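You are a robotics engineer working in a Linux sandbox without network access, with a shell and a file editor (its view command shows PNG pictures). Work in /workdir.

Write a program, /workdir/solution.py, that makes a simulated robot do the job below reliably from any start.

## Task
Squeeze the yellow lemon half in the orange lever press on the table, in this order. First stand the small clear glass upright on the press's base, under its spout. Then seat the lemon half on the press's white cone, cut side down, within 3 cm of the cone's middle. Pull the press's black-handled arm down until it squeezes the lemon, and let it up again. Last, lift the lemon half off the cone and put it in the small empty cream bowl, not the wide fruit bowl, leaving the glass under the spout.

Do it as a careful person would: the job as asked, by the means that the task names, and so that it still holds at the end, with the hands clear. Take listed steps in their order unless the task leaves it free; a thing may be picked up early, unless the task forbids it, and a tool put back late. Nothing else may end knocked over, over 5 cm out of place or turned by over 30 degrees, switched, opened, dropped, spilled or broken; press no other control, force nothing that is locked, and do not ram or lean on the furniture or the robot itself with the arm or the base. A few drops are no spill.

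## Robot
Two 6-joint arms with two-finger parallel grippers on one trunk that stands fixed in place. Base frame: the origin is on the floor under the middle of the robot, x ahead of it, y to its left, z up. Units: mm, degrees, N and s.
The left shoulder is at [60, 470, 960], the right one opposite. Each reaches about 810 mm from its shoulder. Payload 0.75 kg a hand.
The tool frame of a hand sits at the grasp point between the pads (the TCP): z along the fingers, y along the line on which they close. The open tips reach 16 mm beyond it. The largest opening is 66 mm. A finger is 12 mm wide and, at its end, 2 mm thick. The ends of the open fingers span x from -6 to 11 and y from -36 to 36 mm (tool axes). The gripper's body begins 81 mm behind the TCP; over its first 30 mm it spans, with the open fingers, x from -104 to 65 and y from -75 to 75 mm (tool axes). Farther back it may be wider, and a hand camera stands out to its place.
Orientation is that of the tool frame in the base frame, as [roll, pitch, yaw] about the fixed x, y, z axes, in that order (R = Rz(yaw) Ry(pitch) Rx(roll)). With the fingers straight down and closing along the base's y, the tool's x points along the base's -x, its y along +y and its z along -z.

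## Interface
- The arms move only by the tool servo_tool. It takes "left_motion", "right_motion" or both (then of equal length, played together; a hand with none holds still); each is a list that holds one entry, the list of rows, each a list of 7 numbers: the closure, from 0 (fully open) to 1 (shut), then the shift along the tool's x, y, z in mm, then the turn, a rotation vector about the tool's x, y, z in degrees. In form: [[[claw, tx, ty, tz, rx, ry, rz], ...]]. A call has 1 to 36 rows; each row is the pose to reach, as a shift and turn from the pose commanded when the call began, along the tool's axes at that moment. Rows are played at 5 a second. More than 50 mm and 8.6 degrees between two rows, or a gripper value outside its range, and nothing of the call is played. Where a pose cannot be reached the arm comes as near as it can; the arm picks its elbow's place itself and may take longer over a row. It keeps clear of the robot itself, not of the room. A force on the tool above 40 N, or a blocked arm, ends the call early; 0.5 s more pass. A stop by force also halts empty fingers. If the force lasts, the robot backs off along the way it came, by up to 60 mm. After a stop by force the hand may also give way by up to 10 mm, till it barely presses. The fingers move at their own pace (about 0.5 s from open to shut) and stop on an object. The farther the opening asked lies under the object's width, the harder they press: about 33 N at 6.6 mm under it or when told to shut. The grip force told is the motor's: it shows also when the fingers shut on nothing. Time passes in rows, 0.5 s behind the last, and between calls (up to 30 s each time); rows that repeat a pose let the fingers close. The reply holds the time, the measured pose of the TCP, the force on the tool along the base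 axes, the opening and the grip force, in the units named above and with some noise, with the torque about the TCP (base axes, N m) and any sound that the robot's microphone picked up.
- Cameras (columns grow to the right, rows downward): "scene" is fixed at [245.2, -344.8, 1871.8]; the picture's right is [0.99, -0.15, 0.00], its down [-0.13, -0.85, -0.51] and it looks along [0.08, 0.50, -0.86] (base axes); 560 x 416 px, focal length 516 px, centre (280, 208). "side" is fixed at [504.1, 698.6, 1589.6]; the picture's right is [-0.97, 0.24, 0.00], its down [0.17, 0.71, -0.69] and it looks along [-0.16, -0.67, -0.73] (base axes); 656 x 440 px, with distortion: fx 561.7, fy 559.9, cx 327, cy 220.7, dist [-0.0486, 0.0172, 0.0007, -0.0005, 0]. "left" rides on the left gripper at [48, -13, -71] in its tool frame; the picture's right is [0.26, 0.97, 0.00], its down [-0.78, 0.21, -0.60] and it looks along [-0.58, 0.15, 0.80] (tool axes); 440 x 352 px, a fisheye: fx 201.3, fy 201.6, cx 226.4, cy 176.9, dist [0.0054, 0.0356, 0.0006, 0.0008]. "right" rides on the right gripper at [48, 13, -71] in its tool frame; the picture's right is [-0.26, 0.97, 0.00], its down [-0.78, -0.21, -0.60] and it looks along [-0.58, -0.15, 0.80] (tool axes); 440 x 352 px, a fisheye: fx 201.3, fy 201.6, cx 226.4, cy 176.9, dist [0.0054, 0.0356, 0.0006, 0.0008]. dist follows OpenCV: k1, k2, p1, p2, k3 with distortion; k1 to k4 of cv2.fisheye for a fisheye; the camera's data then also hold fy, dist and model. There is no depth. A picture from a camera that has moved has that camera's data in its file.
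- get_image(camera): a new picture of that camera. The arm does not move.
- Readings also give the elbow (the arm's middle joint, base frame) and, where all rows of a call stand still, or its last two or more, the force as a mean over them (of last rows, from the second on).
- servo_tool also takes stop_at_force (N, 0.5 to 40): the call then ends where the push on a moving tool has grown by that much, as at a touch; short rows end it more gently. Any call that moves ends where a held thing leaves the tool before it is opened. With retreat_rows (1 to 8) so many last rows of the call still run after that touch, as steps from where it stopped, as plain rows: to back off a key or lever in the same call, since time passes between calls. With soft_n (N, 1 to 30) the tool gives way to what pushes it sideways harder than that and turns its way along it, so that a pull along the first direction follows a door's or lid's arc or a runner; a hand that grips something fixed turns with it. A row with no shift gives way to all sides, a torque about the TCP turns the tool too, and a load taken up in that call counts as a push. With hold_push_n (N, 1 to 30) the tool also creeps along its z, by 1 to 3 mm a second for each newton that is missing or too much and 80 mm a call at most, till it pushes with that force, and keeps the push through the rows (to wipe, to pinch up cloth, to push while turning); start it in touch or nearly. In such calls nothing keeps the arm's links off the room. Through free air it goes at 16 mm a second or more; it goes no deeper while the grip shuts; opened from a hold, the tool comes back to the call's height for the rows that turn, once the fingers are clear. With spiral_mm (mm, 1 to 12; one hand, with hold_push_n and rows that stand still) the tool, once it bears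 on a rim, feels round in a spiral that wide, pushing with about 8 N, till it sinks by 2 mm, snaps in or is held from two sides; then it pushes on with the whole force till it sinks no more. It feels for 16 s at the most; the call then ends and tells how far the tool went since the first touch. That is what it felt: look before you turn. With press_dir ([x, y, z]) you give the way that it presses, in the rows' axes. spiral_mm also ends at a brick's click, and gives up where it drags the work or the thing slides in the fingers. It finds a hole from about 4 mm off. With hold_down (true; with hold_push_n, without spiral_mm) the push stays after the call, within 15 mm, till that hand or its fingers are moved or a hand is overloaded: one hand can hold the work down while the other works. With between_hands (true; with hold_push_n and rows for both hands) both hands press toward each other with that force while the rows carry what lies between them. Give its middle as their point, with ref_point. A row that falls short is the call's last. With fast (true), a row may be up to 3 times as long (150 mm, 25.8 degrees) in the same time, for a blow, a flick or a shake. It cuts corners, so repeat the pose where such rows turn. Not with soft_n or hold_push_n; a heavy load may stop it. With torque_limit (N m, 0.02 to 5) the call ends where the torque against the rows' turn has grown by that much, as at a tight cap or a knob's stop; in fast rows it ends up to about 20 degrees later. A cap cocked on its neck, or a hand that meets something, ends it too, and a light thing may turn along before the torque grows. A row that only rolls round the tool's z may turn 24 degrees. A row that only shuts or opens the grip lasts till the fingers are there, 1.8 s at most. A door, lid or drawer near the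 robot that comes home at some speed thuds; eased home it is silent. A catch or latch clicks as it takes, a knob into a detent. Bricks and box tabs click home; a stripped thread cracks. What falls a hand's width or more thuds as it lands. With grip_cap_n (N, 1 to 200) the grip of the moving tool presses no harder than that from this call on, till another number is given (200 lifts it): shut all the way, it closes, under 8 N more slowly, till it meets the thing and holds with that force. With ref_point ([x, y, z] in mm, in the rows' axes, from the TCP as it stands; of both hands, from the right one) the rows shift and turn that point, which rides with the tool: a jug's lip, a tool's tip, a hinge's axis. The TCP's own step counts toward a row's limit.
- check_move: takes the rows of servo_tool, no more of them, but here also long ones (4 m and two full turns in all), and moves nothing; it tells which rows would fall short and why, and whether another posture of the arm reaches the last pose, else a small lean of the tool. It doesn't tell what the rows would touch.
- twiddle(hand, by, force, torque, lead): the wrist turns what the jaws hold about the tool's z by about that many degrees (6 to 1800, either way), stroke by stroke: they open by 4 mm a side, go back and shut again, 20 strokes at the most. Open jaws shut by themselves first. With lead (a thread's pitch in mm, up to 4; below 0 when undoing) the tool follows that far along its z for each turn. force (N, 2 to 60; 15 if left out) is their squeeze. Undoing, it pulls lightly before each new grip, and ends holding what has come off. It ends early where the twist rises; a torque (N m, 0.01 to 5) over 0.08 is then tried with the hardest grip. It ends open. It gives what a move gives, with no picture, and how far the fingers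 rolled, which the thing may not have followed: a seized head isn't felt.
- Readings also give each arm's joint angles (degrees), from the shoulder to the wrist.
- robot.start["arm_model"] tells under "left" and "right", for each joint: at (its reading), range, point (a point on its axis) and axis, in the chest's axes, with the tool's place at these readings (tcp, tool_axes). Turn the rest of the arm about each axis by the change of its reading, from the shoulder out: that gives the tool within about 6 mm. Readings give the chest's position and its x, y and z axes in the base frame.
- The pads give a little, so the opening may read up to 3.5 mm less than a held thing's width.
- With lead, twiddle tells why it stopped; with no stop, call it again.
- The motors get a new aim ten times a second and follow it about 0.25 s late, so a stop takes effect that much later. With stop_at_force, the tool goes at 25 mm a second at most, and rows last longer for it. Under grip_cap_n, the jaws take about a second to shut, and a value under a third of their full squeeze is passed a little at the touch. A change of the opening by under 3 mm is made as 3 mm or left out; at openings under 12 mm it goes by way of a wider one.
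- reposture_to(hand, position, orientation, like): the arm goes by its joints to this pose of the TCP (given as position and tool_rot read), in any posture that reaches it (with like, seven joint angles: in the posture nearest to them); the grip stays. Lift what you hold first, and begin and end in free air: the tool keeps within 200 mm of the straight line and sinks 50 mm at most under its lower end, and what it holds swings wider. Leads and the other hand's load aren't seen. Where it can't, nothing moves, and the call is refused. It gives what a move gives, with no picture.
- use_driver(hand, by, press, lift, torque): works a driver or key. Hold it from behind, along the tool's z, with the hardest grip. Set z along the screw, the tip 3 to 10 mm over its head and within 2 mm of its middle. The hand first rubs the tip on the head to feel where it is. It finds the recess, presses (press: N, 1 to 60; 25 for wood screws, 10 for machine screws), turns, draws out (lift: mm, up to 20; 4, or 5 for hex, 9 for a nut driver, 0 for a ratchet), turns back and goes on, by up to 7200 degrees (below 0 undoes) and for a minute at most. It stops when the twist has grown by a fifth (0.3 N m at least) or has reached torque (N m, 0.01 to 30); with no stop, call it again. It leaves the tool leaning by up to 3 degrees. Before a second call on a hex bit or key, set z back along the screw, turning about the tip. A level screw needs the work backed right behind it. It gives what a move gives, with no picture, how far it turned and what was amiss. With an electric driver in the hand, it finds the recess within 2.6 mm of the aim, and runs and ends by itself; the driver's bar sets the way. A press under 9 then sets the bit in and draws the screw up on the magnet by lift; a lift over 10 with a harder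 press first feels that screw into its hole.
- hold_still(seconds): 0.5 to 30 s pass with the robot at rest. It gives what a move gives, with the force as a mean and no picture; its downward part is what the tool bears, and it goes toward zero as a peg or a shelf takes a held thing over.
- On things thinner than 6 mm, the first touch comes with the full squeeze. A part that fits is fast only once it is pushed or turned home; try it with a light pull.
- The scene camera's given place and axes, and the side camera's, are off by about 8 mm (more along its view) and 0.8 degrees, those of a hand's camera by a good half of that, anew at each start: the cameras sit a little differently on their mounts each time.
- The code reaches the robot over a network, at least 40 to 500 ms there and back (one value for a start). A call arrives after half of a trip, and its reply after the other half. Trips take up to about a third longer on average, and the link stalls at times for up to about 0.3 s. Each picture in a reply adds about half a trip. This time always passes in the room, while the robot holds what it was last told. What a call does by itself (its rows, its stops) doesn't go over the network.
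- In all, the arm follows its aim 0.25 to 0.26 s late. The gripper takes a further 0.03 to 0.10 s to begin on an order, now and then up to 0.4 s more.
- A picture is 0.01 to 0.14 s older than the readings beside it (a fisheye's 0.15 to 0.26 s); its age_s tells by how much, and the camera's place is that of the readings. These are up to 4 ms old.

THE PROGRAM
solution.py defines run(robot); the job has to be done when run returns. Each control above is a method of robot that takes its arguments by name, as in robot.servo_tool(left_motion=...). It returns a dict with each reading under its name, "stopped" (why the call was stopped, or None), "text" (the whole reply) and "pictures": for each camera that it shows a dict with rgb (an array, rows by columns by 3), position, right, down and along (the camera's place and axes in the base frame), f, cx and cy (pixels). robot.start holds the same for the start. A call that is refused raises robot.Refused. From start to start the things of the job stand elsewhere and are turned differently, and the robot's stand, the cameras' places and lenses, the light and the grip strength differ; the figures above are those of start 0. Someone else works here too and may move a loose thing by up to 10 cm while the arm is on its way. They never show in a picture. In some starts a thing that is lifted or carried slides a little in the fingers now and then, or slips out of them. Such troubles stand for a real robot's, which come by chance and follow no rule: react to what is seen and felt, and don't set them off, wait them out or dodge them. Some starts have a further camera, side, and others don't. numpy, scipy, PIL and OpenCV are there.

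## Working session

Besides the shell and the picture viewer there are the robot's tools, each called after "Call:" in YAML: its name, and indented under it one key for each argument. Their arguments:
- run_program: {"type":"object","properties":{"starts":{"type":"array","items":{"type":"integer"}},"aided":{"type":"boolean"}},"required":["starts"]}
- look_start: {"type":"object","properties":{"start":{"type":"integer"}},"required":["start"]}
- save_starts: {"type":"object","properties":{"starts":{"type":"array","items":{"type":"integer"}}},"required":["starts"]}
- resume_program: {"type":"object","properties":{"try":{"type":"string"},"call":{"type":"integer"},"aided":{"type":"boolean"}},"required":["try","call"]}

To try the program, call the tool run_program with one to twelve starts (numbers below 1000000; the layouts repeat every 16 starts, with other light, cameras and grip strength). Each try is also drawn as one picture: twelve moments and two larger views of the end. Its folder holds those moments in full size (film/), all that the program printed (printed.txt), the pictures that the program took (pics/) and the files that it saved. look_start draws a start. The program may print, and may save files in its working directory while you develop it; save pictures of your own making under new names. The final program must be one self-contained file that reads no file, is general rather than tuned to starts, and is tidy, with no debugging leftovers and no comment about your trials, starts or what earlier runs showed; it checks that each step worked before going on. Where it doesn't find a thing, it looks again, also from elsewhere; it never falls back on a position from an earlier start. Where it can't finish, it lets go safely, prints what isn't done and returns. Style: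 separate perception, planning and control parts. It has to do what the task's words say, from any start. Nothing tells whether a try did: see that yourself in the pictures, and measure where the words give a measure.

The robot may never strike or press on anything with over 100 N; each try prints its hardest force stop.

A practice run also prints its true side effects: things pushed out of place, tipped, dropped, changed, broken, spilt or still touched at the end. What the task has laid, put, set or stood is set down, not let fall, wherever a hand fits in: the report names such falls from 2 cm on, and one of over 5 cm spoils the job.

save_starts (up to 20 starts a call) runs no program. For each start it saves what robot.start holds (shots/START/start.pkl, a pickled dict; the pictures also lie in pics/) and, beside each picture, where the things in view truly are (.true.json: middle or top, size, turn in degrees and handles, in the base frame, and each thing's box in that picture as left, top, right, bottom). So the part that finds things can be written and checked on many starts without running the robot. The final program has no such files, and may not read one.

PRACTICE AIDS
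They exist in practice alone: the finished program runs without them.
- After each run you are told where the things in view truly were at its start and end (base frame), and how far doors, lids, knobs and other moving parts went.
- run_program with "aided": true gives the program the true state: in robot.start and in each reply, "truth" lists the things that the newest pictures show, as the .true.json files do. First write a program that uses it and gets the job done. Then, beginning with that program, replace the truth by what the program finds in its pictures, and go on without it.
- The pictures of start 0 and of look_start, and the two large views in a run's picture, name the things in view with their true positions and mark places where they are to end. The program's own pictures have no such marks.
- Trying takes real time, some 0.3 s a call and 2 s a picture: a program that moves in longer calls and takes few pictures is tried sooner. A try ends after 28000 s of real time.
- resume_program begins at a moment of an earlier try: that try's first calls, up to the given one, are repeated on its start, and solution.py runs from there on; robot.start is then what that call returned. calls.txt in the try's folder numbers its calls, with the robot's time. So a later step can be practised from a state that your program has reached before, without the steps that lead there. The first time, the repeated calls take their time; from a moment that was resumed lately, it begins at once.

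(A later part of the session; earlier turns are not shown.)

```bash
cd /workdir; cat src/c_survey.py src/d_track.py
```

```text
# ======================================================================================
# Perception: finding the things in a whole picture
# ======================================================================================

class Survey:
    """Searches one picture for the things, on level grids laid over the robot's reach."""

    CELL = 3.0
    XS, YS = np.arange(150.0, 900.0, CELL), np.arange(-650.0, 850.0, CELL)

    def __init__(self, camera, hidden=None):
        self.camera, self.hidden = camera, hidden
        self.grid = np.stack(np.meshgrid(self.XS, self.YS, indexing="ij"), -1)
        colour, seen = self._level(0.0)
        red, green, blue = np.moveaxis(colour, 2, 0)
        saturation = (red - blue) / (red + blue + 20)
        warm = seen & (red > 45) & (saturation > 0.33) & (red - green > 0.35 * (red - blue)) & (green > blue)
        count, labels, stats, _ = cv2.connectedComponentsWithStats(self._opened(warm, 9).astype(np.uint8))
        self.table = self.bare = np.zeros(seen.shape, bool)
        self.wood = np.array([140.0, 85.0, 40.0])
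        if count > 1:
            areas = stats[1:, cv2.CC_STAT_AREA]
            self.bare = np.isin(labels, 1 + np.flatnonzero(areas > 0.2 * areas.max()))
            hull = cv2.convexHull(np.argwhere(self.bare)[:, ::-1].astype(np.int32))
            self.table = cv2.fillConvexPoly(np.zeros(seen.shape, np.uint8), hull, 1).astype(bool)
            self.wood = np.median(colour[self.bare], 0)

    def _level(self, height):
        """The picture as it falls on the level plane at height above the table."""
        points = np.concatenate([self.grid, np.full(self.grid.shape[:2] + (1,), TABLE_Z + height)], -1)
        pixels = self.camera.project(points).astype(np.float32)
        seen = self.camera.frames(pixels, 1) & (self.camera.pose.inward(points)[..., 2] > 0)
        colour = cv2.remap(self.camera.rgb, pixels[..., 0], pixels[..., 1], cv2.INTER_LINEAR)
        return cv2.GaussianBlur(colour, (0, 0), 0.7), seen

    def _kernel(self, outer, inner=0.0):
        reach = int(outer / self.CELL)
        radius = np.hypot(*np.mgrid[-reach:reach + 1, -reach:reach + 1]) * self.CELL
        return ((radius <= outer) & (radius >= inner)).astype(np.uint8)

    def _opened(self, mask, radius):
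        return cv2.morphologyEx(mask.astype(np.uint8), cv2.MORPH_OPEN, self._kernel(radius)).astype(bool)

    def _share(self, mask, outer, inner=0.0):
        kernel = self._kernel(outer, inner).astype(np.float32)
        return cv2.filter2D(mask.astype(np.float32), -1, kernel / kernel.sum(), borderType=cv2.BORDER_CONSTANT)

    def _peaks(self, merit, least, count=3):
        """Places on or right beside the table where merit peaks, the best first."""
        merit = np.where(self._share(self.table, 30) > 0.15, cv2.GaussianBlur(merit, (0, 0), 1.0), -1.0)
        places = []
        while len(places) < count and merit.max() > least:
            place = self.grid[np.unravel_index(merit.argmax(), merit.shape)]
            places.append(Pose(np.r_[place, TABLE_Z]))
            merit[np.linalg.norm(self.grid - place, axis=-1) < 45] = -1.0
        return places

    def _pale(self, height):
        colour, seen = self._level(height)
        red, green, blue = np.moveaxis(colour, 2, 0)
        return seen & (green > 0.8 * red) & (blue > 0.45 * red) & (green < 1.12 * red) & (green > 0.9 * self.wood[1])

    def _orange(self, height):
        colour, seen = self._level(height)
        return seen & (colour[..., 0] - colour[..., 1] > 1.45 * (self.wood[0] - self.wood[1]))

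    def _fitted(self, shape, pose, spread):
        """The pose of an upright thing, slid and turned until its outline fits the picture."""
        def moved(values):
            return pose.nudged(np.r_[values[:2], 0, 0, 0, values[2]])
        fit = EdgeFitter(lambda values: (self.camera, outline_at(shape, moved(values), self.camera)),
                         spread, self.hidden).solve(guesses=1, tries=400)
        return moved(fit.values), fit

    def press(self):
        """The white cone in its dark funnel, with the orange plate on one side."""
        pale = self._pale(DISC_TOP)
        bright = self._level(DISC_TOP)[0][..., 2]
        merit = self._share(pale, 36) * np.clip(1 - self._share(bright, 58, 46) / (self._share(bright, 36) + 1), 0, 1)
        plate = self._share(self._orange(PLATE_TOP), 45)
        best = None
        for place in self._peaks(merit, 0.15):
            spots = np.rint((place.position[:2] + STAND[0] * heading_ring(90)[:, :2] - self.grid[0, 0]) / self.CELL).astype(int)
            cover = plate[tuple(np.clip(spots, 0, np.array(plate.shape) - 1).T)]
            yaw = 4.0 * gaussian_filter1d(cover, 2, mode="wrap").argmax()
            for lean in (-12, 0, 12):
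                pose, fit = self._fitted(press_outline, Pose(place.position, turn((yaw + lean) * UP)), [5, 5, 8])
                if fit.agrees(35, 0.4) and (best is None or fit.score > best[0]):
                    best = fit.score, pose

    def lemons(self, height=0.0):
        """Round, evenly yellow patches of the lemon's size; height is that of what it lies on."""
        colour, seen = self._level(height + LEMON_HEIGHT / 3)
        red, green, blue = np.moveaxis(colour, 2, 0)
        yellow = seen & (green > 0.76 * red) & (green < 1.12 * red) & (blue < 0.5 * green) & (green > 45)
        merit = self._share(yellow, 27) - self._share(yellow, 54, 42)
        return [place.shifted(height * UP) for place in self._peaks(merit, 0.5)]

    def bowls(self):
        """Pale discs of the small bowl's size; the fruit bowl is pale beyond that size too."""
        pale = self._pale(BOWL_HEIGHT)
        merit = self._share(pale, 56, 34) - self._share(pale, 82, 68)
        fits = [self._fitted(bowl_outline, place, [6, 6, 0.01]) for place in self._peaks(merit, 0.45)]
        return [Pose(pose.position) for pose, fit in fits if fit.agrees(18, 0.55)]

    def glasses(self):
        """Places where the wood's colour is veiled in grey over a glass's height, the likeliest first."""
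        wood = (self.wood[0] - self.wood[2]) / (self.wood[0] + self.wood[2] + 20)
        inside, around = [], []
        for height, radius in ((5, 22), (45, 26), (85, 30)):
            colour, seen = self._level(height)
            red, green, blue = np.moveaxis(colour, 2, 0)
            saturation = (red - blue) / (red + blue + 20) / wood
            brightness = green / self.wood[1]
            veiled = (seen & (saturation > 0.2) & (red - green > 0.4 * (red - blue)) & (red - green < 0.8 * (red - blue))
                      & (brightness > 0.35) & (brightness < 1.45))
            veil = veiled * np.clip((0.9 - saturation) / 0.15, 0, 1)
            inside.append(self._share(veil, radius))
            around.append(self._share(veil, 70, 52))
        merit = np.mean(inside, 0) - np.mean(around, 0)
        return self._peaks(merit * (self._share(self.table, 40) > 0.8), 0.25)

    def clutter(self):
        """Level places of whatever is not bare wood, as far as it may stand up from the table."""
        colour, seen = self._level(20.0)
        red, green, blue = np.moveaxis(colour, 2, 0)
        other = seen & self.table & ((red - green < 0.38 * (red - blue)) | (blue > 0.8 * red)) & (colour.max(2) > 50)
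        other = self._opened(cv2.morphologyEx(other.astype(np.uint8), cv2.MORPH_CLOSE, self._kernel(6)), 9)
        return self.grid[::3, ::3][other[::3, ::3]]

    def free_spots(self):
        """Places with a hand's width of bare wood around them."""
        free = self._share(self.bare, 48) > 0.98
        return [Pose(np.r_[place, TABLE_Z]) for place in self.grid[::8, ::8][free[::8, ::8]]]

    def candidates(self, name):
        return {"glass": self.glasses, "lemon": self.lemons, "bowl": self.bowls}[name]()


# ======================================================================================
# Perception: what a hand's camera tells
# ======================================================================================

class HandEye:
    """How a hand's camera sits on it, and how far the hand truly lies from its readings."""

    def __init__(self, read, picture):
        self.given_mount = read.inverse().then(Camera(picture).pose)
        self.mount_shifts = []
        self.bias, self.fixed_at = np.zeros(6), None

    def forget(self):
        self.bias, self.fixed_at = np.zeros(6), None

    @property
    def mount(self):
        return self.given_mount.shifted(np.median(self.mount_shifts or [np.zeros(3)], 0))

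    def true_pose(self, read):
        return read.nudged(self.bias)

    def read_pose(self, true):
        return true.nudged(-self.bias)

    def doubt(self, read):
        """How far the bias may have changed since the press was last seen."""
        if self.fixed_at is None:
            return np.repeat([14.0, 2.5], 3)
        way = (np.linalg.norm(read.position - self.fixed_at.position) / 250
               + np.linalg.norm(turn_vector(read.axes @ self.fixed_at.axes.T)) / 50)
        return np.repeat(np.array([1.5, 0.4]) + min(way, 1.0) * np.array([5.0, 1.5]), 3)


class HandView:
    """One picture of a hand's camera.  Making it updates the hand's mount and bias.

    lemon is where the lemon is expected in the tool's frame, or None; it may hide other things.
    """

    SHAPES = {"glass": glass_outline, "lemon": lemon_outline, "bowl": bowl_outline}

    def __init__(self, eye, picture, opening, press, lemon):
        self.eye, self.opening, self.press, self.lemon = eye, opening, press, lemon
        self.picture = Camera(picture)
        self.read = self.picture.pose.then(eye.given_mount.inverse())
        if opening > FULL_OPENING - 2 and (lemon is None or np.linalg.norm(lemon.position) > 70):
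            self._fit_fingers()
        self.sees_press = self._fit_press()

    @property
    def tool(self):
        return self.eye.true_pose(self.read)

    @property
    def camera(self):
        return self.picture.at(self.tool.then(self.eye.mount))

    def _hider(self, press=False, lemon=False):
        """Tells which samples the fingers hide and, if asked, the press and the lemon."""
        mount = self.eye.mount

        def hidden(camera, outline):
            points = mount.outward(camera.pose.inward(outline.points))
            covered = behind_fingers(points, mount.position, self.opening)
            if lemon and self.lemon is not None:
                covered |= behind_lemon(self.lemon.inward(points), self.lemon.inward(mount.position))
            if press:
                covered |= behind_press(self.press.inward(outline.points), self.press.inward(camera.pose.position))
            return covered
        return hidden

    def _fit_fingers(self):
        fingers = finger_outline(self.opening)
        fit = EdgeFitter(lambda shift: (self.picture.at(self.eye.given_mount.shifted(shift)), fingers),
                         [5, 3, 5]).solve(tries=600)
        if fit.agrees(38, 0.7):
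            self.eye.mount_shifts.append(fit.values)

    def _fit_press(self):
        mount = self.eye.mount

        def scene(change):
            camera = self.picture.at(self.read.nudged(self.eye.bias + change).then(mount))
            return camera, outline_at(press_outline, self.press, camera)
        fitter = EdgeFitter(scene, self.eye.doubt(self.read), self._hider(lemon=True))
        fit = fitter.solve(guesses=4, tries=4000)
        if not fit.agrees(20 if self.eye.fixed_at else 40, 0.55):
            return False
        self.eye.bias = self.eye.bias + fitter.refine(fit.values, exact=True).values
        self.eye.fixed_at = self.read
        return True

    def locate(self, name, place, spread):
        """Where an upright thing near place stands, as this hand has to reach for it; None if it is not there."""
        camera, shape = self.camera, self.SHAPES[name]
        height_spread = 1.5 if self.sees_press else self.eye.doubt(self.read)[2]
        fitter = EdgeFitter(lambda shift: (camera, outline_at(shape, place.shifted(shift), camera)),
                            [spread, spread, height_spread], self._hider(press=True, lemon=name != "lemon"))
        fit = fitter.solve()
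        if not fit.agrees(14, 0.44 if name == "glass" else 0.55):
            return None
        if name != "glass":
            fit = fitter.refine(fit.values, exact=True)
        self.eye.bias[2] -= fit.values[2]
        return place.shifted(fit.values * [1, 1, 0])

    def search(self, name, place):
        """Like locate, but also farther away, for a thing that has been moved."""
        found = self.locate(name, place, 10.0)
        if found is None:
            for candidate in Survey(self.camera, self._hider(lemon=name != "lemon")).candidates(name):
                if found is None and candidate.distance(place) < 150:
                    found = self.locate(name, candidate, 12.0)
        return found

    def lemon_pose(self, guesses, shift=3.0, lean=6.0):
        """The place and lean of the lemon, starting from the guess that fits best; None if none does."""
        camera, spin = self.camera, turn((azimuth_of(self.tool.axes[:, 1]) - 90) * UP)
        shape = functools.partial(lemon_outline, squash=LEMON_SQUASH * (self.opening < 2 * LEMON_RADIUS))

        def moved(guess, values):
            middle = Pose(guess.outward(LEMON_MIDDLE), turn_onto(guess.axes[:, 2]) @ spin)
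            return middle.then(Pose(values[:3], turn([*values[3:], 0]))).then(Pose(-LEMON_MIDDLE))

        def attempt(guess):
            fitter = EdgeFitter(lambda values: (camera, outline_at(shape, moved(guess, values), camera)),
                                [shift] * 3 + [lean] * 2, self._hider(press=True))
            return fitter.solve(guesses=2, tries=1000), fitter, guess
        fit, fitter, guess = max(map(attempt, guesses), key=lambda result: result[0].score)
        if not fit.agrees(20, 0.6):
            return None
        pose = moved(guess, fitter.refine(fit.values, exact=True).values)
        return Pose(pose.position, turn_onto(pose.axes[:, 2]))

    def lemon_on_press(self):
        """The lemon on the cone, or leaning in the funnel on whichever side; None if it is on neither."""
        seated = self.lemon_pose([Pose(self.press.outward(CONE_TOP * UP))], lean=3.0)
        if seated is not None:
            return seated
        return self.lemon_pose([Pose(self.press.position + radius * outward + height * UP,
                                     turn(38 * np.cross(UP, outward)))
                                for radius, height in ((32, 171), (14, 182)) for outward in heading_ring(12)], 6.0, 9.0)

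    def cone_top(self):
        """The top of the cone by its white disc alone, which is the most exact from close by; None if it is hidden."""
        camera = self.camera
        fit = EdgeFitter(lambda shift: (camera, outline_at(disc_outline, self.press.shifted(shift), camera)),
                         [1.5] * 3, self._hider(lemon=True)).refine(np.zeros(3), exact=True)
        return self.press.outward(CONE_TOP * UP) + fit.values if fit.agrees(25, 0.55) else None
```

```bash
cd /workdir; cat src/e_plan.py
```

```text
# ======================================================================================
# Planning: the arm's kinematics and the room that it has
# ======================================================================================

class Kinematics:
    """Joint angles: waist, rise of the upper arm, bend of the elbow, and roll, pitch and twist of the wrist."""

    LOW = np.array([-150.0, 11.0, 20.0, -166.0, 12.0, -168.0])
    HIGH = np.array([150.0, 160.0, 150.0, 166.0, 120.0, 168.0])
    MARGIN_WEIGHTS = np.array([1.0, 2.0, 0.7, 0.7, 1.0, 0.7])
    TOOL_IN_HAND = np.array([[0.0, 0.0, 1.0], [0.0, 1.0, 0.0], [-1.0, 0.0, 0.0]])

    def __init__(self, model, chest):
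        points = np.array(model["point"], float)
        self.shoulder = points[1] + chest
        self.upper = np.linalg.norm(points[3] - points[1])
        self.fore = np.linalg.norm(points[5] - points[3])
        self.hand = np.linalg.norm(model["tcp"] - points[5])

    @staticmethod
    def _forearm_axes(joints):
        return turn([0, 0, joints[0]]) @ turn([0, joints[2] - joints[1], 0])

    def elbow(self, joints):
        rise = np.radians(joints[1])
        return self.shoulder + self.upper * (np.cos(rise) * heading(joints[0]) + np.sin(rise) * UP)

    def pose(self, joints):
        forearm = self._forearm_axes(joints)
        hand = forearm @ turn([joints[3], 0, 0]) @ turn([0, joints[4], 0]) @ turn([joints[5], 0, 0])
        return Pose(self.elbow(joints) + self.fore * forearm[:, 0] + self.hand * hand[:, 0], hand @ self.TOOL_IN_HAND)

    def joints(self, pose):
        """The posture with the elbow up and the wrist pitched forward; stretched out if pose is too far."""
        reach = pose.position - self.hand * pose.axes[:, 2] - self.shoulder
        cosine = (reach @ reach - self.upper ** 2 - self.fore ** 2) / (2 * self.upper * self.fore)
        bend = np.arccos(np.clip(cosine, -1, 1))
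        rise = (np.arctan2(reach[2], np.hypot(reach[0], reach[1]))
                + np.arctan2(self.fore * np.sin(bend), self.upper + self.fore * np.cos(bend)))
        arm = [azimuth_of(reach), np.degrees(rise), np.degrees(bend)]
        wrist = self._forearm_axes(arm).T @ pose.axes @ self.TOOL_IN_HAND.T
        return np.r_[arm, np.degrees([np.arctan2(wrist[1, 0], -wrist[2, 0]), np.arccos(np.clip(wrist[0, 0], -1, 1)),
                                      np.arctan2(wrist[0, 1], wrist[0, 2])])]

    def margin(self, path):
        """How far a path of postures stays from the limits; below zero it cannot be followed."""
        path = np.atleast_2d(path)
        if len(path) > 1 and np.abs(np.diff(path, axis=0)).max() > 90:
            return -1.0
        return np.min(np.minimum(path - self.LOW, self.HIGH - path) * self.MARGIN_WEIGHTS)


@dataclass
class Layout:
    """Where the things are believed to be; glass, lemon and bowl by the middle of their undersides."""
    press: Pose
    glass: Pose = None
    lemon: Pose = None
    bowl: Pose = None
    clutter: np.ndarray = field(default_factory=lambda: np.zeros((0, 2)))
    free_spots: list = field(default_factory=list)

    @property
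    def stand(self):
        return Pose(self.press.outward(STAND))

    @property
    def cone(self):
        return Pose(self.press.outward(CONE_TOP * UP))

    def supported(self, place):
        """Place, upright on the plate or on the table under it."""
        x, y, _ = self.press.inward(place.position)
        on_plate = PLATE_FRONT < x < PLATE_BACK and abs(y) < PLATE_SIDE
        return Pose(np.r_[place.position[:2], TABLE_Z + on_plate * PLATE_TOP])

    @staticmethod
    def on_press(lemon):
        return lemon.position[2] > TABLE_Z + 100

    def seated(self, lemon):
        return lemon is not None and lemon.distance(self.cone) < 8 and lemon.lean < 15

    def lever(self, lean):
        """The lever's frame at a lean from the vertical: origin at the pivot, z along the lever, y along the hinge."""
        return self.press.then(Pose(PIVOT, turn([0, -lean, 0])))


def box_distance(points, low, high):
    beyond = np.maximum(np.subtract(low, points), np.subtract(points, high))
    return np.linalg.norm(np.maximum(beyond, 0), axis=-1) + np.minimum(beyond.max(-1), 0)


def section(points):
    """Radius and height of points about the z axis."""
    return np.stack([np.hypot(points[..., 0], points[..., 1]), points[..., 2]], -1)


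def drum_distance(points, radius, low, high):
    return box_distance(section(points), [-radius, low], [radius, high])


def rod_distance(points, start, end, radius):
    along = end - start
    share = np.clip((points - start) @ along / (along @ along), 0, 1)
    return np.linalg.norm(points - start - share[..., None] * along, axis=-1) - radius


def bowl_distance(points):
    return np.min([rod_distance(section(points), start, end, 2.5) for start, end in zip(BOWL_WALL, BOWL_WALL[1:])], 0)


def cone_distance(points):
    radius, height = np.moveaxis(section(points), -1, 0)
    return np.maximum(0.83 * (height - CONE_TOP) + 0.55 * (radius - 3), radius - DISC_RADIUS)


class Room:
    """Distances to the things of a layout, except those that a move is meant to touch."""

    PLATFORM = [-400.0, -900.0, 785.0], [185.0, 900.0, 835.0]
    CLUTTER_HEIGHT = 42.0

    def __init__(self, layout, ignore=()):
        self.layout, self.ignore = layout, ignore
        self.clutter = cKDTree(layout.clutter) if len(layout.clutter) else None

    def distances(self, points, platform_shift=0.0):
        layout = self.layout
        local, lever = layout.press.inward(points), layout.lever(LEVER_REST).inward(points)
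        parts = {
            "table": lambda: points[..., 2] - TABLE_Z,
            "platform": lambda: box_distance(points - platform_shift, *self.PLATFORM),
            "plate": lambda: box_distance(local, [PLATE_FRONT, -PLATE_SIDE, 0], [PLATE_BACK, PLATE_SIDE, PLATE_TOP]),
            "body": lambda: drum_distance(local, 61, 0, FUNNEL_FLOOR),
            "funnel": lambda: box_distance(section(local), [62, FUNNEL_FLOOR], [FUNNEL_RADIUS, FUNNEL_TOP]),
            "cone": lambda: np.maximum(cone_distance(local), FUNNEL_FLOOR - local[..., 2]),
            "spout": lambda: rod_distance(local, SPOUT_ROOT, SPOUT_TIP, 7.5),
            "post": lambda: rod_distance(local, PIVOT * [1, 0, 0], PIVOT, 18),
            "lever": lambda: np.minimum(rod_distance(lever, 0 * UP, LEVER_LENGTH * UP, 11),
                                        box_distance(lever, [-26, -24, 58], [0, 24, 108]))}
        if layout.glass is not None:
            parts["glass"] = lambda: drum_distance(layout.glass.inward(points), GLASS_RIM + 1, 0, GLASS_HEIGHT)
        if layout.lemon is not None:
            parts["lemon"] = lambda: drum_distance(layout.lemon.inward(points), LEMON_RADIUS, 0, LEMON_HEIGHT)
        if layout.bowl is not None:
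            parts["bowl"] = lambda: bowl_distance(layout.bowl.inward(points))
        return np.min([distance() for name, distance in parts.items() if name not in self.ignore], 0)

    def clutter_distance(self, points):
        above = points[..., 2] - TABLE_Z - self.CLUTTER_HEIGHT
        low = above < 20
        if self.clutter is None or not low.any():
            return np.inf
        return np.min(np.maximum(self.clutter.query(points[low][:, :2])[0] - 5, above[low]))


def box_points(low, high, step):
    """Points on the faces of a box."""
    axes = [np.linspace(a, b, int(np.ceil((b - a) / step)) + 1) for a, b in zip(low, high)]
    points = np.array(list(itertools.product(*axes)))
    return points[np.any((points == low) | (points == high), 1)]


GRIPPER_BODY = np.r_[box_points([-50, -75, -111], [30, 75, -81], 30), box_points([30, -35, -105], [65, 35, -70], 35),
                     box_points([-112, -25, -135], [-50, 25, -93], 22)]


def hand_points(opening):
    """Points on the wedge-shaped fingers and the gripper's body, in the tool's frame."""
    back, across, out, side = (grid.ravel() for grid in np.meshgrid(
        [0.0, 10, 20, 31, 42, 54, 66, 80], [0, 1], [0, 0.5, 1], [-1, 1]))
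    x = np.where(across, 7 + 0.17 * back, -4 - 0.13 * back)
    y = side * (opening / 2 + out * np.minimum(2 + 0.62 * back, 40))
    return np.r_[np.c_[x, y, TIP_REACH - back], GRIPPER_BODY]


def tool_axes(azimuth, tilt):
    """Fingers that lean by tilt from straight down toward azimuth, and close along a level line."""
    return turn([0, 0, azimuth]) @ turn([0, -tilt, 0]) @ np.diag([-1.0, 1.0, -1.0])


def straight_way(poses, step=22.0, swing=5.0):
    """Poses at short steps along the straight lines through the given ones."""
    way = [poses[0]]
    for start, end in zip(poses, poses[1:]):
        count = int(max(np.linalg.norm(end.position - start.position) / step,
                        np.linalg.norm(turn_vector(end.axes @ start.axes.T)) / swing)) + 1
        way += [start.toward(end, (k + 1) / count) for k in range(count)]
    return way


class Reach:
    """Judges and finds ways for one arm; all poses are true ones."""

    ENOUGH_MARGIN = 14.0

    def __init__(self, kinematics, eye):
        self.kinematics, self.eye = kinematics, eye

    def joints(self, pose):
        return self.kinematics.joints(self.eye.read_pose(pose))

    def pose(self, joints):
        return self.eye.true_pose(self.kinematics.pose(joints))

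    def clearance(self, path, room, points):
        """The least distance of the arm from the room and from its clutter, along a path of postures."""
        shift, spots, links = self.eye.bias[:3], [], []
        for joints in path:
            pose = self.pose(joints)
            wrist = pose.outward(-self.kinematics.hand * UP)
            spots.append(pose.outward(points))
            links.append(np.r_[np.linspace(pose.outward(-135 * UP), wrist, 3),
                               np.linspace(wrist, self.kinematics.elbow(joints) + shift, 8)])
        spots = np.array(spots)
        return (min(room.distances(spots, shift).min(), room.distances(np.array(links), shift).min() - 37),
                room.clutter_distance(spots))

    def merit(self, poses, room, points, enough_clearance=22.0):
        """How well the arm can follow straight lines through poses, from 0 to 1; below 0 it cannot."""
        if self.kinematics.margin([self.joints(pose) for pose in poses[:1]]) < 0:
            return -1.0
        path = [self.joints(pose) for pose in straight_way(poses, 30.0, 12.0)]
        margin = min(self.kinematics.margin(path) / self.ENOUGH_MARGIN, 1.0)
        if margin < 0:
            return -1.0
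        clearance, clutter = self.clearance(path, room, points)
        if clearance < 0:
            return -1.0
        return (min(clearance / enough_clearance, 1.0) ** 0.6 * margin ** 0.3
                * np.interp(clutter, [-15, 12], [0.5, 1.0]))

    def joint_way(self, postures):
        """Postures at short steps along the lines in joint space through the given ones."""
        way = [postures[0]]
        for start, end in zip(postures, postures[1:]):
            count = int(np.max(np.abs(end - start) / [3.0, 3.0, 4.0, 8.0, 5.0, 8.0])) + 1
            way += list(np.linspace(start, end, count + 1)[1:])
        return way

    def _stopovers(self, pose):
        """Postures above pose and drawn back from it, where a way may turn."""
        inward = unit((self.kinematics.shoulder - pose.position) * [1, 1, 0])
        shifts = [rise * UP + back * way for rise, back, way in (
            (70, 0, inward), (0, 90, inward), (60, 70, -heading(0)), (150, 60, inward), (200, 170, inward))]
        postures = [self.joints(pose.shifted(shift)) for shift in shifts]
        return [joints for joints in postures if self.kinematics.margin(joints) > 0]

    def free_way(self, start, goal, room, points):
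        """The shortest way of postures from start to goal that keeps clear of the room, or None."""
        end = self.joints(goal)
        cramped = min(self.clearance([joints], room, points)[0] for joints in (start, end))
        wanted = min(0.8 * cramped, cramped - 2, 30.0)
        routes = [[start] + leave + arrive + [end]
                  for leave in [[]] + [[joints] for joints in self._stopovers(self.pose(start))]
                  for arrive in [[]] + [[joints] for joints in self._stopovers(goal)]]
        best = -np.inf, None
        for way in sorted(map(self.joint_way, routes), key=len):
            clearance, clutter = self.clearance(way, room, points)
            if clearance >= wanted and clutter > 0:
                return way
            best = max(best, (clearance, way), key=lambda entry: entry[0])
        return best[1] if best[0] > min(cramped - 4, 8.0) else None
```

```bash
cd /workdir; cat src/f_grasp.py src/g_arm.py
```

```text
# ======================================================================================
# Planning: how to take hold of each thing and where to let it go
# ======================================================================================

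PINCH_OPENING = 30.0
GLASS_SWING = 7.0       # the pinched glass swings its foot about this far away from the hand
AZIMUTHS = np.arange(-130.0, 131.0, 10.0)
LEMON_POINTS = np.concatenate([LEMON_RADIUS * np.cos(angle) * heading_ring(16) + LEMON_HEIGHT * np.sin(angle) * UP
                               for angle in (0.0, 0.5, 1.0)])


@dataclass
class Plan:
    """A way of true poses that ends in a grip or a release, and its merit; none is possible below 0."""
    merit: float = -1.0
    grasp: "Grasp" = None
    azimuth: float = 0.0
    way: list = None


def best_plan(plans):
    return max(plans, key=lambda plan: plan.merit, default=Plan())


def forward_of(tool):
    """The level direction in which the fingers lean."""
    return unit(np.cross(tool.axes[:, 1], UP))


def backed(tool, back, rise=0.0):
    return tool.shifted(rise * UP - back * forward_of(tool))


@dataclass
class Grasp:
    """The tool's pose relative to the middle of a thing's underside, for the azimuth 0."""
    tool: Pose

    @staticmethod
    def holding(held):
        """The grasp in which a thing lies at the pose held in the tool's frame."""
        tool = held.inverse()
        return Grasp(Pose(np.zeros(3), turn(-azimuth_of(forward_of(tool)) * UP)).then(tool))

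    @property
    def tilt(self):
        return np.degrees(np.arctan2(self.tool.axes[0, 2], -self.tool.axes[2, 2]))

    def at(self, place, azimuth):
        return place.then(Pose(np.zeros(3), turn(azimuth * UP))).then(self.tool)


def overlook_pose(reach, target, swing=0.0):
    """From where the hand's camera has a wide view around a place on the table."""
    offset = (target - reach.kinematics.shoulder) * [1, 1, 0]
    distance, azimuth = np.linalg.norm(offset), azimuth_of(offset) + swing
    back = max(230.0, distance - 400)
    return Pose(target * [1, 1, 0] + (TABLE_Z + 290) * UP - back * heading(azimuth),
                tool_axes(azimuth, np.degrees(np.arctan2(back + 65, 255)) - 34))


def rim_grasp(tilt, side):
    """A pinch on the glass's wall, with the pads leaning as the wall does."""
    lean = np.degrees(np.arctan2(GLASS_RIM - GLASS_FOOT, GLASS_HEIGHT))
    position = np.array([-4 * np.sin(np.radians(tilt)), side * (GLASS_RIM - 1), GLASS_HEIGHT - 8])
    return Grasp(Pose(position, turn([-side * lean, 0, 0]) @ tool_axes(0, tilt)))


def glass_points(grasp):
    ring = heading_ring(12)
    return grasp.tool.inward(np.concatenate([(GLASS_FOOT + 1 + share * (GLASS_RIM - GLASS_FOOT)) * ring
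                                             + share * GLASS_HEIGHT * UP for share in (0, 0.5, 1)]))


def glass_pick_way(grasp, place, azimuth):
    """From where the hand looks at the glass, by a place right above the rim, to the pinch."""
    pinch = grasp.at(place, azimuth)
    rise = 45 if place.position[2] < TABLE_Z + 5 else 26
    return [backed(pinch, 70, rise + 35), backed(pinch, 12, rise), pinch]


def glass_carry_way(grasp, layout, goal, start, azimuth, lift):
    """From start low over the table to goal, and last down onto it; under the spout it comes in from the front."""
    goal = goal.shifted(-GLASS_SWING * heading(azimuth))
    height = TABLE_Z + lift - goal.position[2]
    lifted = start.shifted((TABLE_Z + lift + grasp.tool.position[2] - start.position[2]) * UP)
    entry = goal.shifted(-42 * layout.press.axes[:, 0] * (goal.position[2] > TABLE_Z + 5))
    return [lifted] + [grasp.at(place.shifted(rise * UP), azimuth)
                       for place, rise in ((entry, height), (entry, 15), (goal, 15), (goal, 0))]


def plan_glass_carry(reach, layout, goal, grasp, start):
    room = Room(layout, ("glass", "table", "plate"))
    points = np.r_[hand_points(4.0), glass_points(grasp)]
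    first, best = azimuth_of(forward_of(start)), Plan()
    for azimuth in sorted(AZIMUTHS[np.abs(AZIMUTHS - first) < 75], key=lambda azimuth: abs(azimuth - first)):
        standing = grasp.at(goal, azimuth)
        leaving = reach.merit([standing, standing.drawn_back(60)], room, hand_points(16.0))
        for lift in (33.0, 54.0):
            liking = (1 - abs(azimuth - first) / 900) * (1 - (lift - 33) / 150)
            if leaving > 0 and leaving * liking > best.merit:
                way = glass_carry_way(grasp, layout, goal, start, azimuth, lift)
                merit = min(leaving, reach.merit(way, room, points)) * liking
                best = best_plan([best, Plan(merit, grasp, azimuth, way)])
    return best


def plan_glass_pick(reach, layout, goal):
    """How to take the glass so that it can be stood at goal."""
    room, points, best = Room(layout, ("glass",)), hand_points(PINCH_OPENING), Plan()
    for tilt, side in itertools.product((38, 46, 30, 22), (-1, 1)):
        grasp = rim_grasp(tilt, side)
        ways = {azimuth: glass_pick_way(grasp, layout.glass, azimuth) for azimuth in AZIMUTHS}
        picks = [Plan(reach.merit(way, room, points), grasp, azimuth, way) for azimuth, way in ways.items()]
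        for pick in sorted(picks, key=lambda plan: -plan.merit)[:6]:
            if pick.merit > max(best.merit, 0):
                pick.merit = min(pick.merit, plan_glass_carry(reach, layout, goal, grasp, pick.way[-1]).merit)
                best = best_plan([best, pick])
    return best


def dome_grasp(tilt, gap):
    """A grip across the lemon's widest part, with the fingertips gap above its cut face."""
    axes = tool_axes(0, tilt)
    lowest_corner = min((axes @ [x, 0.0, TIP_REACH] for x in (-4.0, 7.0)), key=lambda corner: corner[2])
    return Grasp(Pose(np.array([3.0 * np.sin(np.radians(tilt)) / 0.79, 0.0, gap]) - lowest_corner, axes))


def lemon_pick_way(grasp, place, azimuth):
    grip = grasp.at(place, azimuth)
    if Layout.on_press(place):
        over = backed(grip, 0, max(10.0, 17 - grasp.tool.outward(TIP_REACH * UP)[2]))
        return [backed(over, 70, 35), backed(over, 10, 12), over, grip]
    return [backed(grip, 55, 85), backed(grip, 22, 32), grip]


def plan_lemon_pick(reach, layout, tilts, rate_grasp):
    """How to take the lemon, with one of the tilts to its own axis; rate_grasp(grasp) rates what comes after."""
    room, points, best = Room(layout, ("lemon", "table", "cone")), hand_points(FULL_OPENING), Plan()
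    on_press = layout.on_press(layout.lemon)
    gap = -4.0 if layout.seated(layout.lemon) else 3.5 if on_press else 1.5
    for grasp in (dome_grasp(tilt, gap) for tilt in tilts if on_press or tilt <= 56):
        picks = []
        for azimuth in np.arange(-135.0, 136.0, 5.0):
            way = lemon_pick_way(grasp, layout.lemon, azimuth)
            slant = abs(way[-1].axes[2, 1])
            if slant < 0.3:
                merit = reach.merit(way, room, points, 9.0 if on_press else 22.0) * (1 - slant)
                picks.append(Plan(merit, grasp, azimuth, way))
        pick = best_plan(picks)
        if pick.merit > max(best.merit, 0):
            pick.merit = min(pick.merit, rate_grasp(grasp))
            best = best_plan([best, pick])
    return best


def plan_lemon_seat(reach, layout, grasp):
    room, points = Room(layout, ("lemon", "cone", "funnel", "body")), hand_points(FULL_OPENING)
    seats = {azimuth: grasp.at(layout.cone, azimuth) for azimuth in AZIMUTHS}
    ways = {azimuth: [backed(seat, 75, 40), backed(seat, 8, 16), seat] for azimuth, seat in seats.items()}
    straight = azimuth_of(layout.cone.position - reach.kinematics.shoulder)
    return best_plan(Plan(reach.merit(way, room, points) * (1 - abs(azimuth - straight) / 400), grasp, azimuth, way)
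                     for azimuth, way in ways.items())


def lowest_release(grasp, tilt, in_bowl):
    """The tool at a tilt, as low as it can hold the lemon over a place, and how far the lemon then still sinks."""
    leaning = turn([0, grasp.tilt - tilt, 0])
    lemon = Pose(LEMON_MIDDLE - leaning @ LEMON_MIDDLE, leaning)
    tool = lemon.then(grasp.tool)
    solids = (lemon.outward(LEMON_POINTS), 0.5), (tool.outward(hand_points(FULL_OPENING)), 3.0)
    distance = bowl_distance if in_bowl else lambda points: points[:, 2]
    height = 70.0
    while all(distance(points + (height - 1) * UP).min() >= spare for points, spare in solids):
        height -= 1
    return Grasp(tool.shifted(height * UP)), height - in_bowl * (BOWL_FLOOR + 1)


def plan_lemon_lay(reach, layout, goal, grasp):
    """How to lay the lemon down at goal, which is the bowl or a spot on the table."""
    room, points, plans = Room(layout, ("lemon", "table", "bowl")), hand_points(FULL_OPENING), []
    for tilt in np.arange(0.0, 56.0, 5.0):
        release, drop = lowest_release(grasp, tilt, goal is layout.bowl)
        if abs(grasp.tilt - tilt) > 42 or drop > 30:
            continue
        plans.append((np.interp(drop, [0, 18, 22, 30], [1.0, 0.85, 0.4, 0.1]), release))
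    best, straight = Plan(), azimuth_of(goal.position - reach.kinematics.shoulder)
    for (liking, release), swing in itertools.product(sorted(plans, key=lambda plan: -plan[0]), range(0, 91, 15)):
        for azimuth in {straight - swing, straight + swing}:
            if liking * (1 - swing / 600) > best.merit:
                way = lemon_lay_way(release, goal, azimuth)
                merit = reach.merit(way, room, points) * liking * (1 - swing / 600)
                best = best_plan([best, Plan(merit, release, azimuth, way)])
    return best


def lemon_lay_way(release, goal, azimuth):
    """It begins to one side of the goal, where the lemon does not hide it from the camera."""
    down = release.at(goal, azimuth)
    return [backed(down, 45, 125).shifted(95 * heading(azimuth - 90)), backed(down, 0, 65), down]


def handle_grip(swing, slant, flip):
    """The tool's pose on the handle in the lever's frame; it comes from the side, swung to the front and slanted up."""
    along = turn(swing * UP) @ turn([slant, 0, 0]) @ [0.0, -1.0, 0.0]
    closing = flip * unit(np.cross(UP, along))
    return Pose(HANDLE_AT * UP + 6 * along, np.c_[np.cross(closing, along), closing, along])


def plan_lever(reach, layout):
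    """The grip on the handle with which the arm can follow the whole stroke."""
    room, points, plans = Room(layout, ("lever",)), hand_points(FULL_OPENING), []
    for option in itertools.product(np.arange(0, 61, 10), np.arange(0, 51, 10), (-1, 1)):
        grip = handle_grip(*option)
        stroke = [layout.lever(lean).then(grip) for lean in np.linspace(LEVER_REST, 92.0, 7)]
        way = [stroke[0].drawn_back(65), stroke[0]]
        plans.append(Plan(reach.merit(way + stroke[1:], room, points), Grasp(grip), way=way))
    return best_plan(plans)


def spots_by_liking(layout):
    """Free spots on the table, the nearest to the plate's front corner first."""
    room, corner = Room(layout, ("table",)), Pose(layout.press.outward([PLATE_FRONT - 40, -PLATE_SIDE - 30, 0]))
    spots = [spot for spot in layout.free_spots if room.distances(spot.position[None] + 15 * UP)[0] > 55]
    return sorted(spots, key=corner.distance)


# ======================================================================================
# Control: one arm
# ======================================================================================

class Trouble(Exception):
    """A step did not come off."""


class Arm:
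    """Moves a soft arm through true poses.

    Friction makes each joint stop short of its aim, on the side that it came from, so the aim leads
    the joint by half its play in its sense of motion.  The shoulder also sags, and its play grows,
    as the hand reaches out.  trims takes up what remains, for either sense of each joint.
    """

    HALF_PLAY = np.array([0.17, 0.40, 0.42, 0.15, 0.22, 0.15])
    SHOULDER = np.array([0.0, 1.0, 0.0, 0.0, 0.0, 0.0])
    EASE_FROM = np.array([0.3, 0.8, -0.6, 0.5, -0.6, 0.5])
    EASE_RELAX = np.array([0.6, 0.0, 0.6, 0.0, 0.0, 0.0])

    def __init__(self, robot, side):
        self.robot, self.side = robot, side
        self.kinematics = Kinematics(robot.start["arm_model"][side], np.array(robot.start["chest position"], float))
        self._take(robot.start)
        self.eye = HandEye(self.read, robot.start["pictures"][side])
        self.reach = Reach(self.kinematics, self.eye)
        self.home, self.aim = self.read, self.read
        self.sense, self.trims, self.turning_points = np.zeros(6), np.zeros((2, 6)), self.joints
        self.closure, self.gripping, self.eased_to = 0.0, False, None
        self.lemon = None       # the pose of the lemon in the tool's frame while the hand holds it

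    def _take(self, reply):
        axes = Rotation.from_euler("xyz", reply[self.side + "_tool_rot"], degrees=True).as_matrix()
        self.read = Pose(np.array(reply[self.side + "_position"], float), axes)
        self.joints = self.kinematics.joints(self.read)
        self.opening = float(reply[self.side + "_grip_width"])
        self.force = np.array(reply[self.side + "_wrist_force"], float)

    @property
    def pose(self):
        return self.eye.true_pose(self.read)

    def _aim_for(self, joints):
        change = joints - self.turning_points
        moving = (change * self.sense > 0) | (np.abs(change) > 0.04)
        self.sense = np.where(moving, np.sign(change), self.sense)
        self.turning_points = np.where(moving, joints, self.turning_points)
        return self.kinematics.pose(joints + self._lead(joints, self.sense))

    def _radius(self, joints):
        return np.linalg.norm((self.kinematics.pose(joints).position - self.kinematics.shoulder)[:2])

    def _play_of(self, joints):
        return self.HALF_PLAY + 0.0015 * self._radius(joints) * self.SHOULDER

    def _lead(self, joints, sense):
        """How far the aim has to lie from joints; a sense of 0 gives the middle of the play."""
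        sag = (0.0031 * self._radius(joints) - 0.4) * self.SHOULDER
        return sag + sense * self._play_of(joints) + (self.trims[0] * (1 - sense) + self.trims[1] * (1 + sense)) / 2

    def _send(self, aims, **options):
        """Sends the aims in as few calls as their limits allow."""
        aims, self.eased_to = straight_way([self.aim] + aims, 45.0, 7.0)[1:], None
        while aims:
            rows, back = [], self.aim.inverse()
            while aims and len(rows) < 36 and (not rows or np.linalg.norm(rows[-1][4:]) < 100):
                last = aims.pop(0)
                step = back.then(last)
                rows.append(np.r_[self.closure, step.position, turn_vector(step.axes)].tolist())
            reply = self.robot.servo_tool(**{self.side + "_motion": [rows]}, **options)
            self._take(reply)
            self.aim = last
            if reply["stopped"]:
                self.aim, self.sense = self.read, np.zeros(6)
                raise Trouble(f"the {self.side} arm was stopped: {reply['stopped']}")

    def follow(self, path, touching=False, **options):
        """Goes through a path of postures.  With touching, falling short is not taken for sag."""
        if self.kinematics.margin(path[-1]) < -8:
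            raise Trouble("a pose is out of reach")
        self.turning_points = self.joints
        aims = [self._aim_for(joints) for joints in path]
        self._send(aims + aims[-1:], **options)
        if not touching:
            self._learn(path[-1])

    def move(self, *poses, step=20.0, **options):
        """Goes along straight lines."""
        self.follow([self.reach.joints(pose) for pose in straight_way([self.pose, *poses], step)[1:]], **options)

    def travel(self, goal, layout):
        """Goes to goal by some way that is free."""
        points = hand_points(self.opening)
        if self.lemon is not None:
            points = np.r_[points, self.lemon.outward(LEMON_POINTS)]
        way = self.reach.free_way(self.joints, goal, Room(layout, ("lemon",) if self.lemon else ()), points)
        if way is None:
            raise Trouble("there is no free way")
        self.follow(way[1:])

    def ease_to(self, pose):
        """A short, exact move.  Every joint comes in from the same side each time, so that its friction repeats."""
        goal, sense = self.reach.joints(pose), -np.sign(self.EASE_FROM)
        start = goal + self.EASE_FROM
        ramp = [joints + self._lead(joints, sense) for joints in np.linspace(start, goal, 4)]
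        rest = ramp[-1] - self.EASE_RELAX * sense * self._play_of(goal)
        aims = [start + self._lead(start, -sense)] * 3 + ramp + [ramp[-1]] * 2 + [rest]
        self._send([self.kinematics.pose(aim) for aim in aims])
        self.sense, self.eased_to = sense, goal

    def nod(self, rise):
        """Raises or lowers the hand by the shoulder alone, while friction holds all other joints where they are."""
        aim, goal = self.kinematics.joints(self.aim), self.joints.copy()
        self.sense[1] = np.sign(rise)
        aims = []
        for share in np.linspace(0, 1, 3 + int(abs(rise) / 3))[1:]:
            goal[1] = self.joints[1] + share * np.degrees(rise / self._radius(self.joints))
            aim[1] = goal[1] + self._lead(goal, self.sense)[1]
            aims.append(self.kinematics.pose(aim))
        self._send(aims + aims[-1:])

    def relax(self):
        """Takes the aim back to where the arm is, so that it does not spring on when a touch ends."""
        self.sense = np.zeros(6)
        self._send([self.kinematics.pose(self.joints + self._lead(self.joints, self.sense))])

    def _learn(self, goal, gain=1.0):
        shares = np.array([np.interp(self.sense, [-1, 0, 1], weights) for weights in ([0.8, 0, 0.3], [0.3, 0, 0.8])])
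        self.trims = np.clip(self.trims + gain * shares * (goal - self.joints), -2.0, 2.0)

    def open_to(self, opening):
        self.closure = float(np.clip(1 - opening / FULL_OPENING, 0, 1))
        self.lemon, self.gripping = None, False
        self._send([self.aim] * 3)

    def grip(self, force):
        self.closure, self.gripping = 1.0, True
        self._send([self.aim] * 6, grip_cap_n=force)

    def look(self, layout):
        picture = self.robot.get_image(camera=self.side)["pictures"][self.side]
        lemon = self.lemon or (layout.lemon and self.pose.inverse().then(layout.lemon))
        view = HandView(self.eye, picture, self.opening, layout.press, lemon)
        self.read, self.joints = view.read, self.kinematics.joints(view.read)
        if self.eased_to is not None:
            self._learn(self.eased_to, 0.85)
        self.eased_to = None
        return view
```

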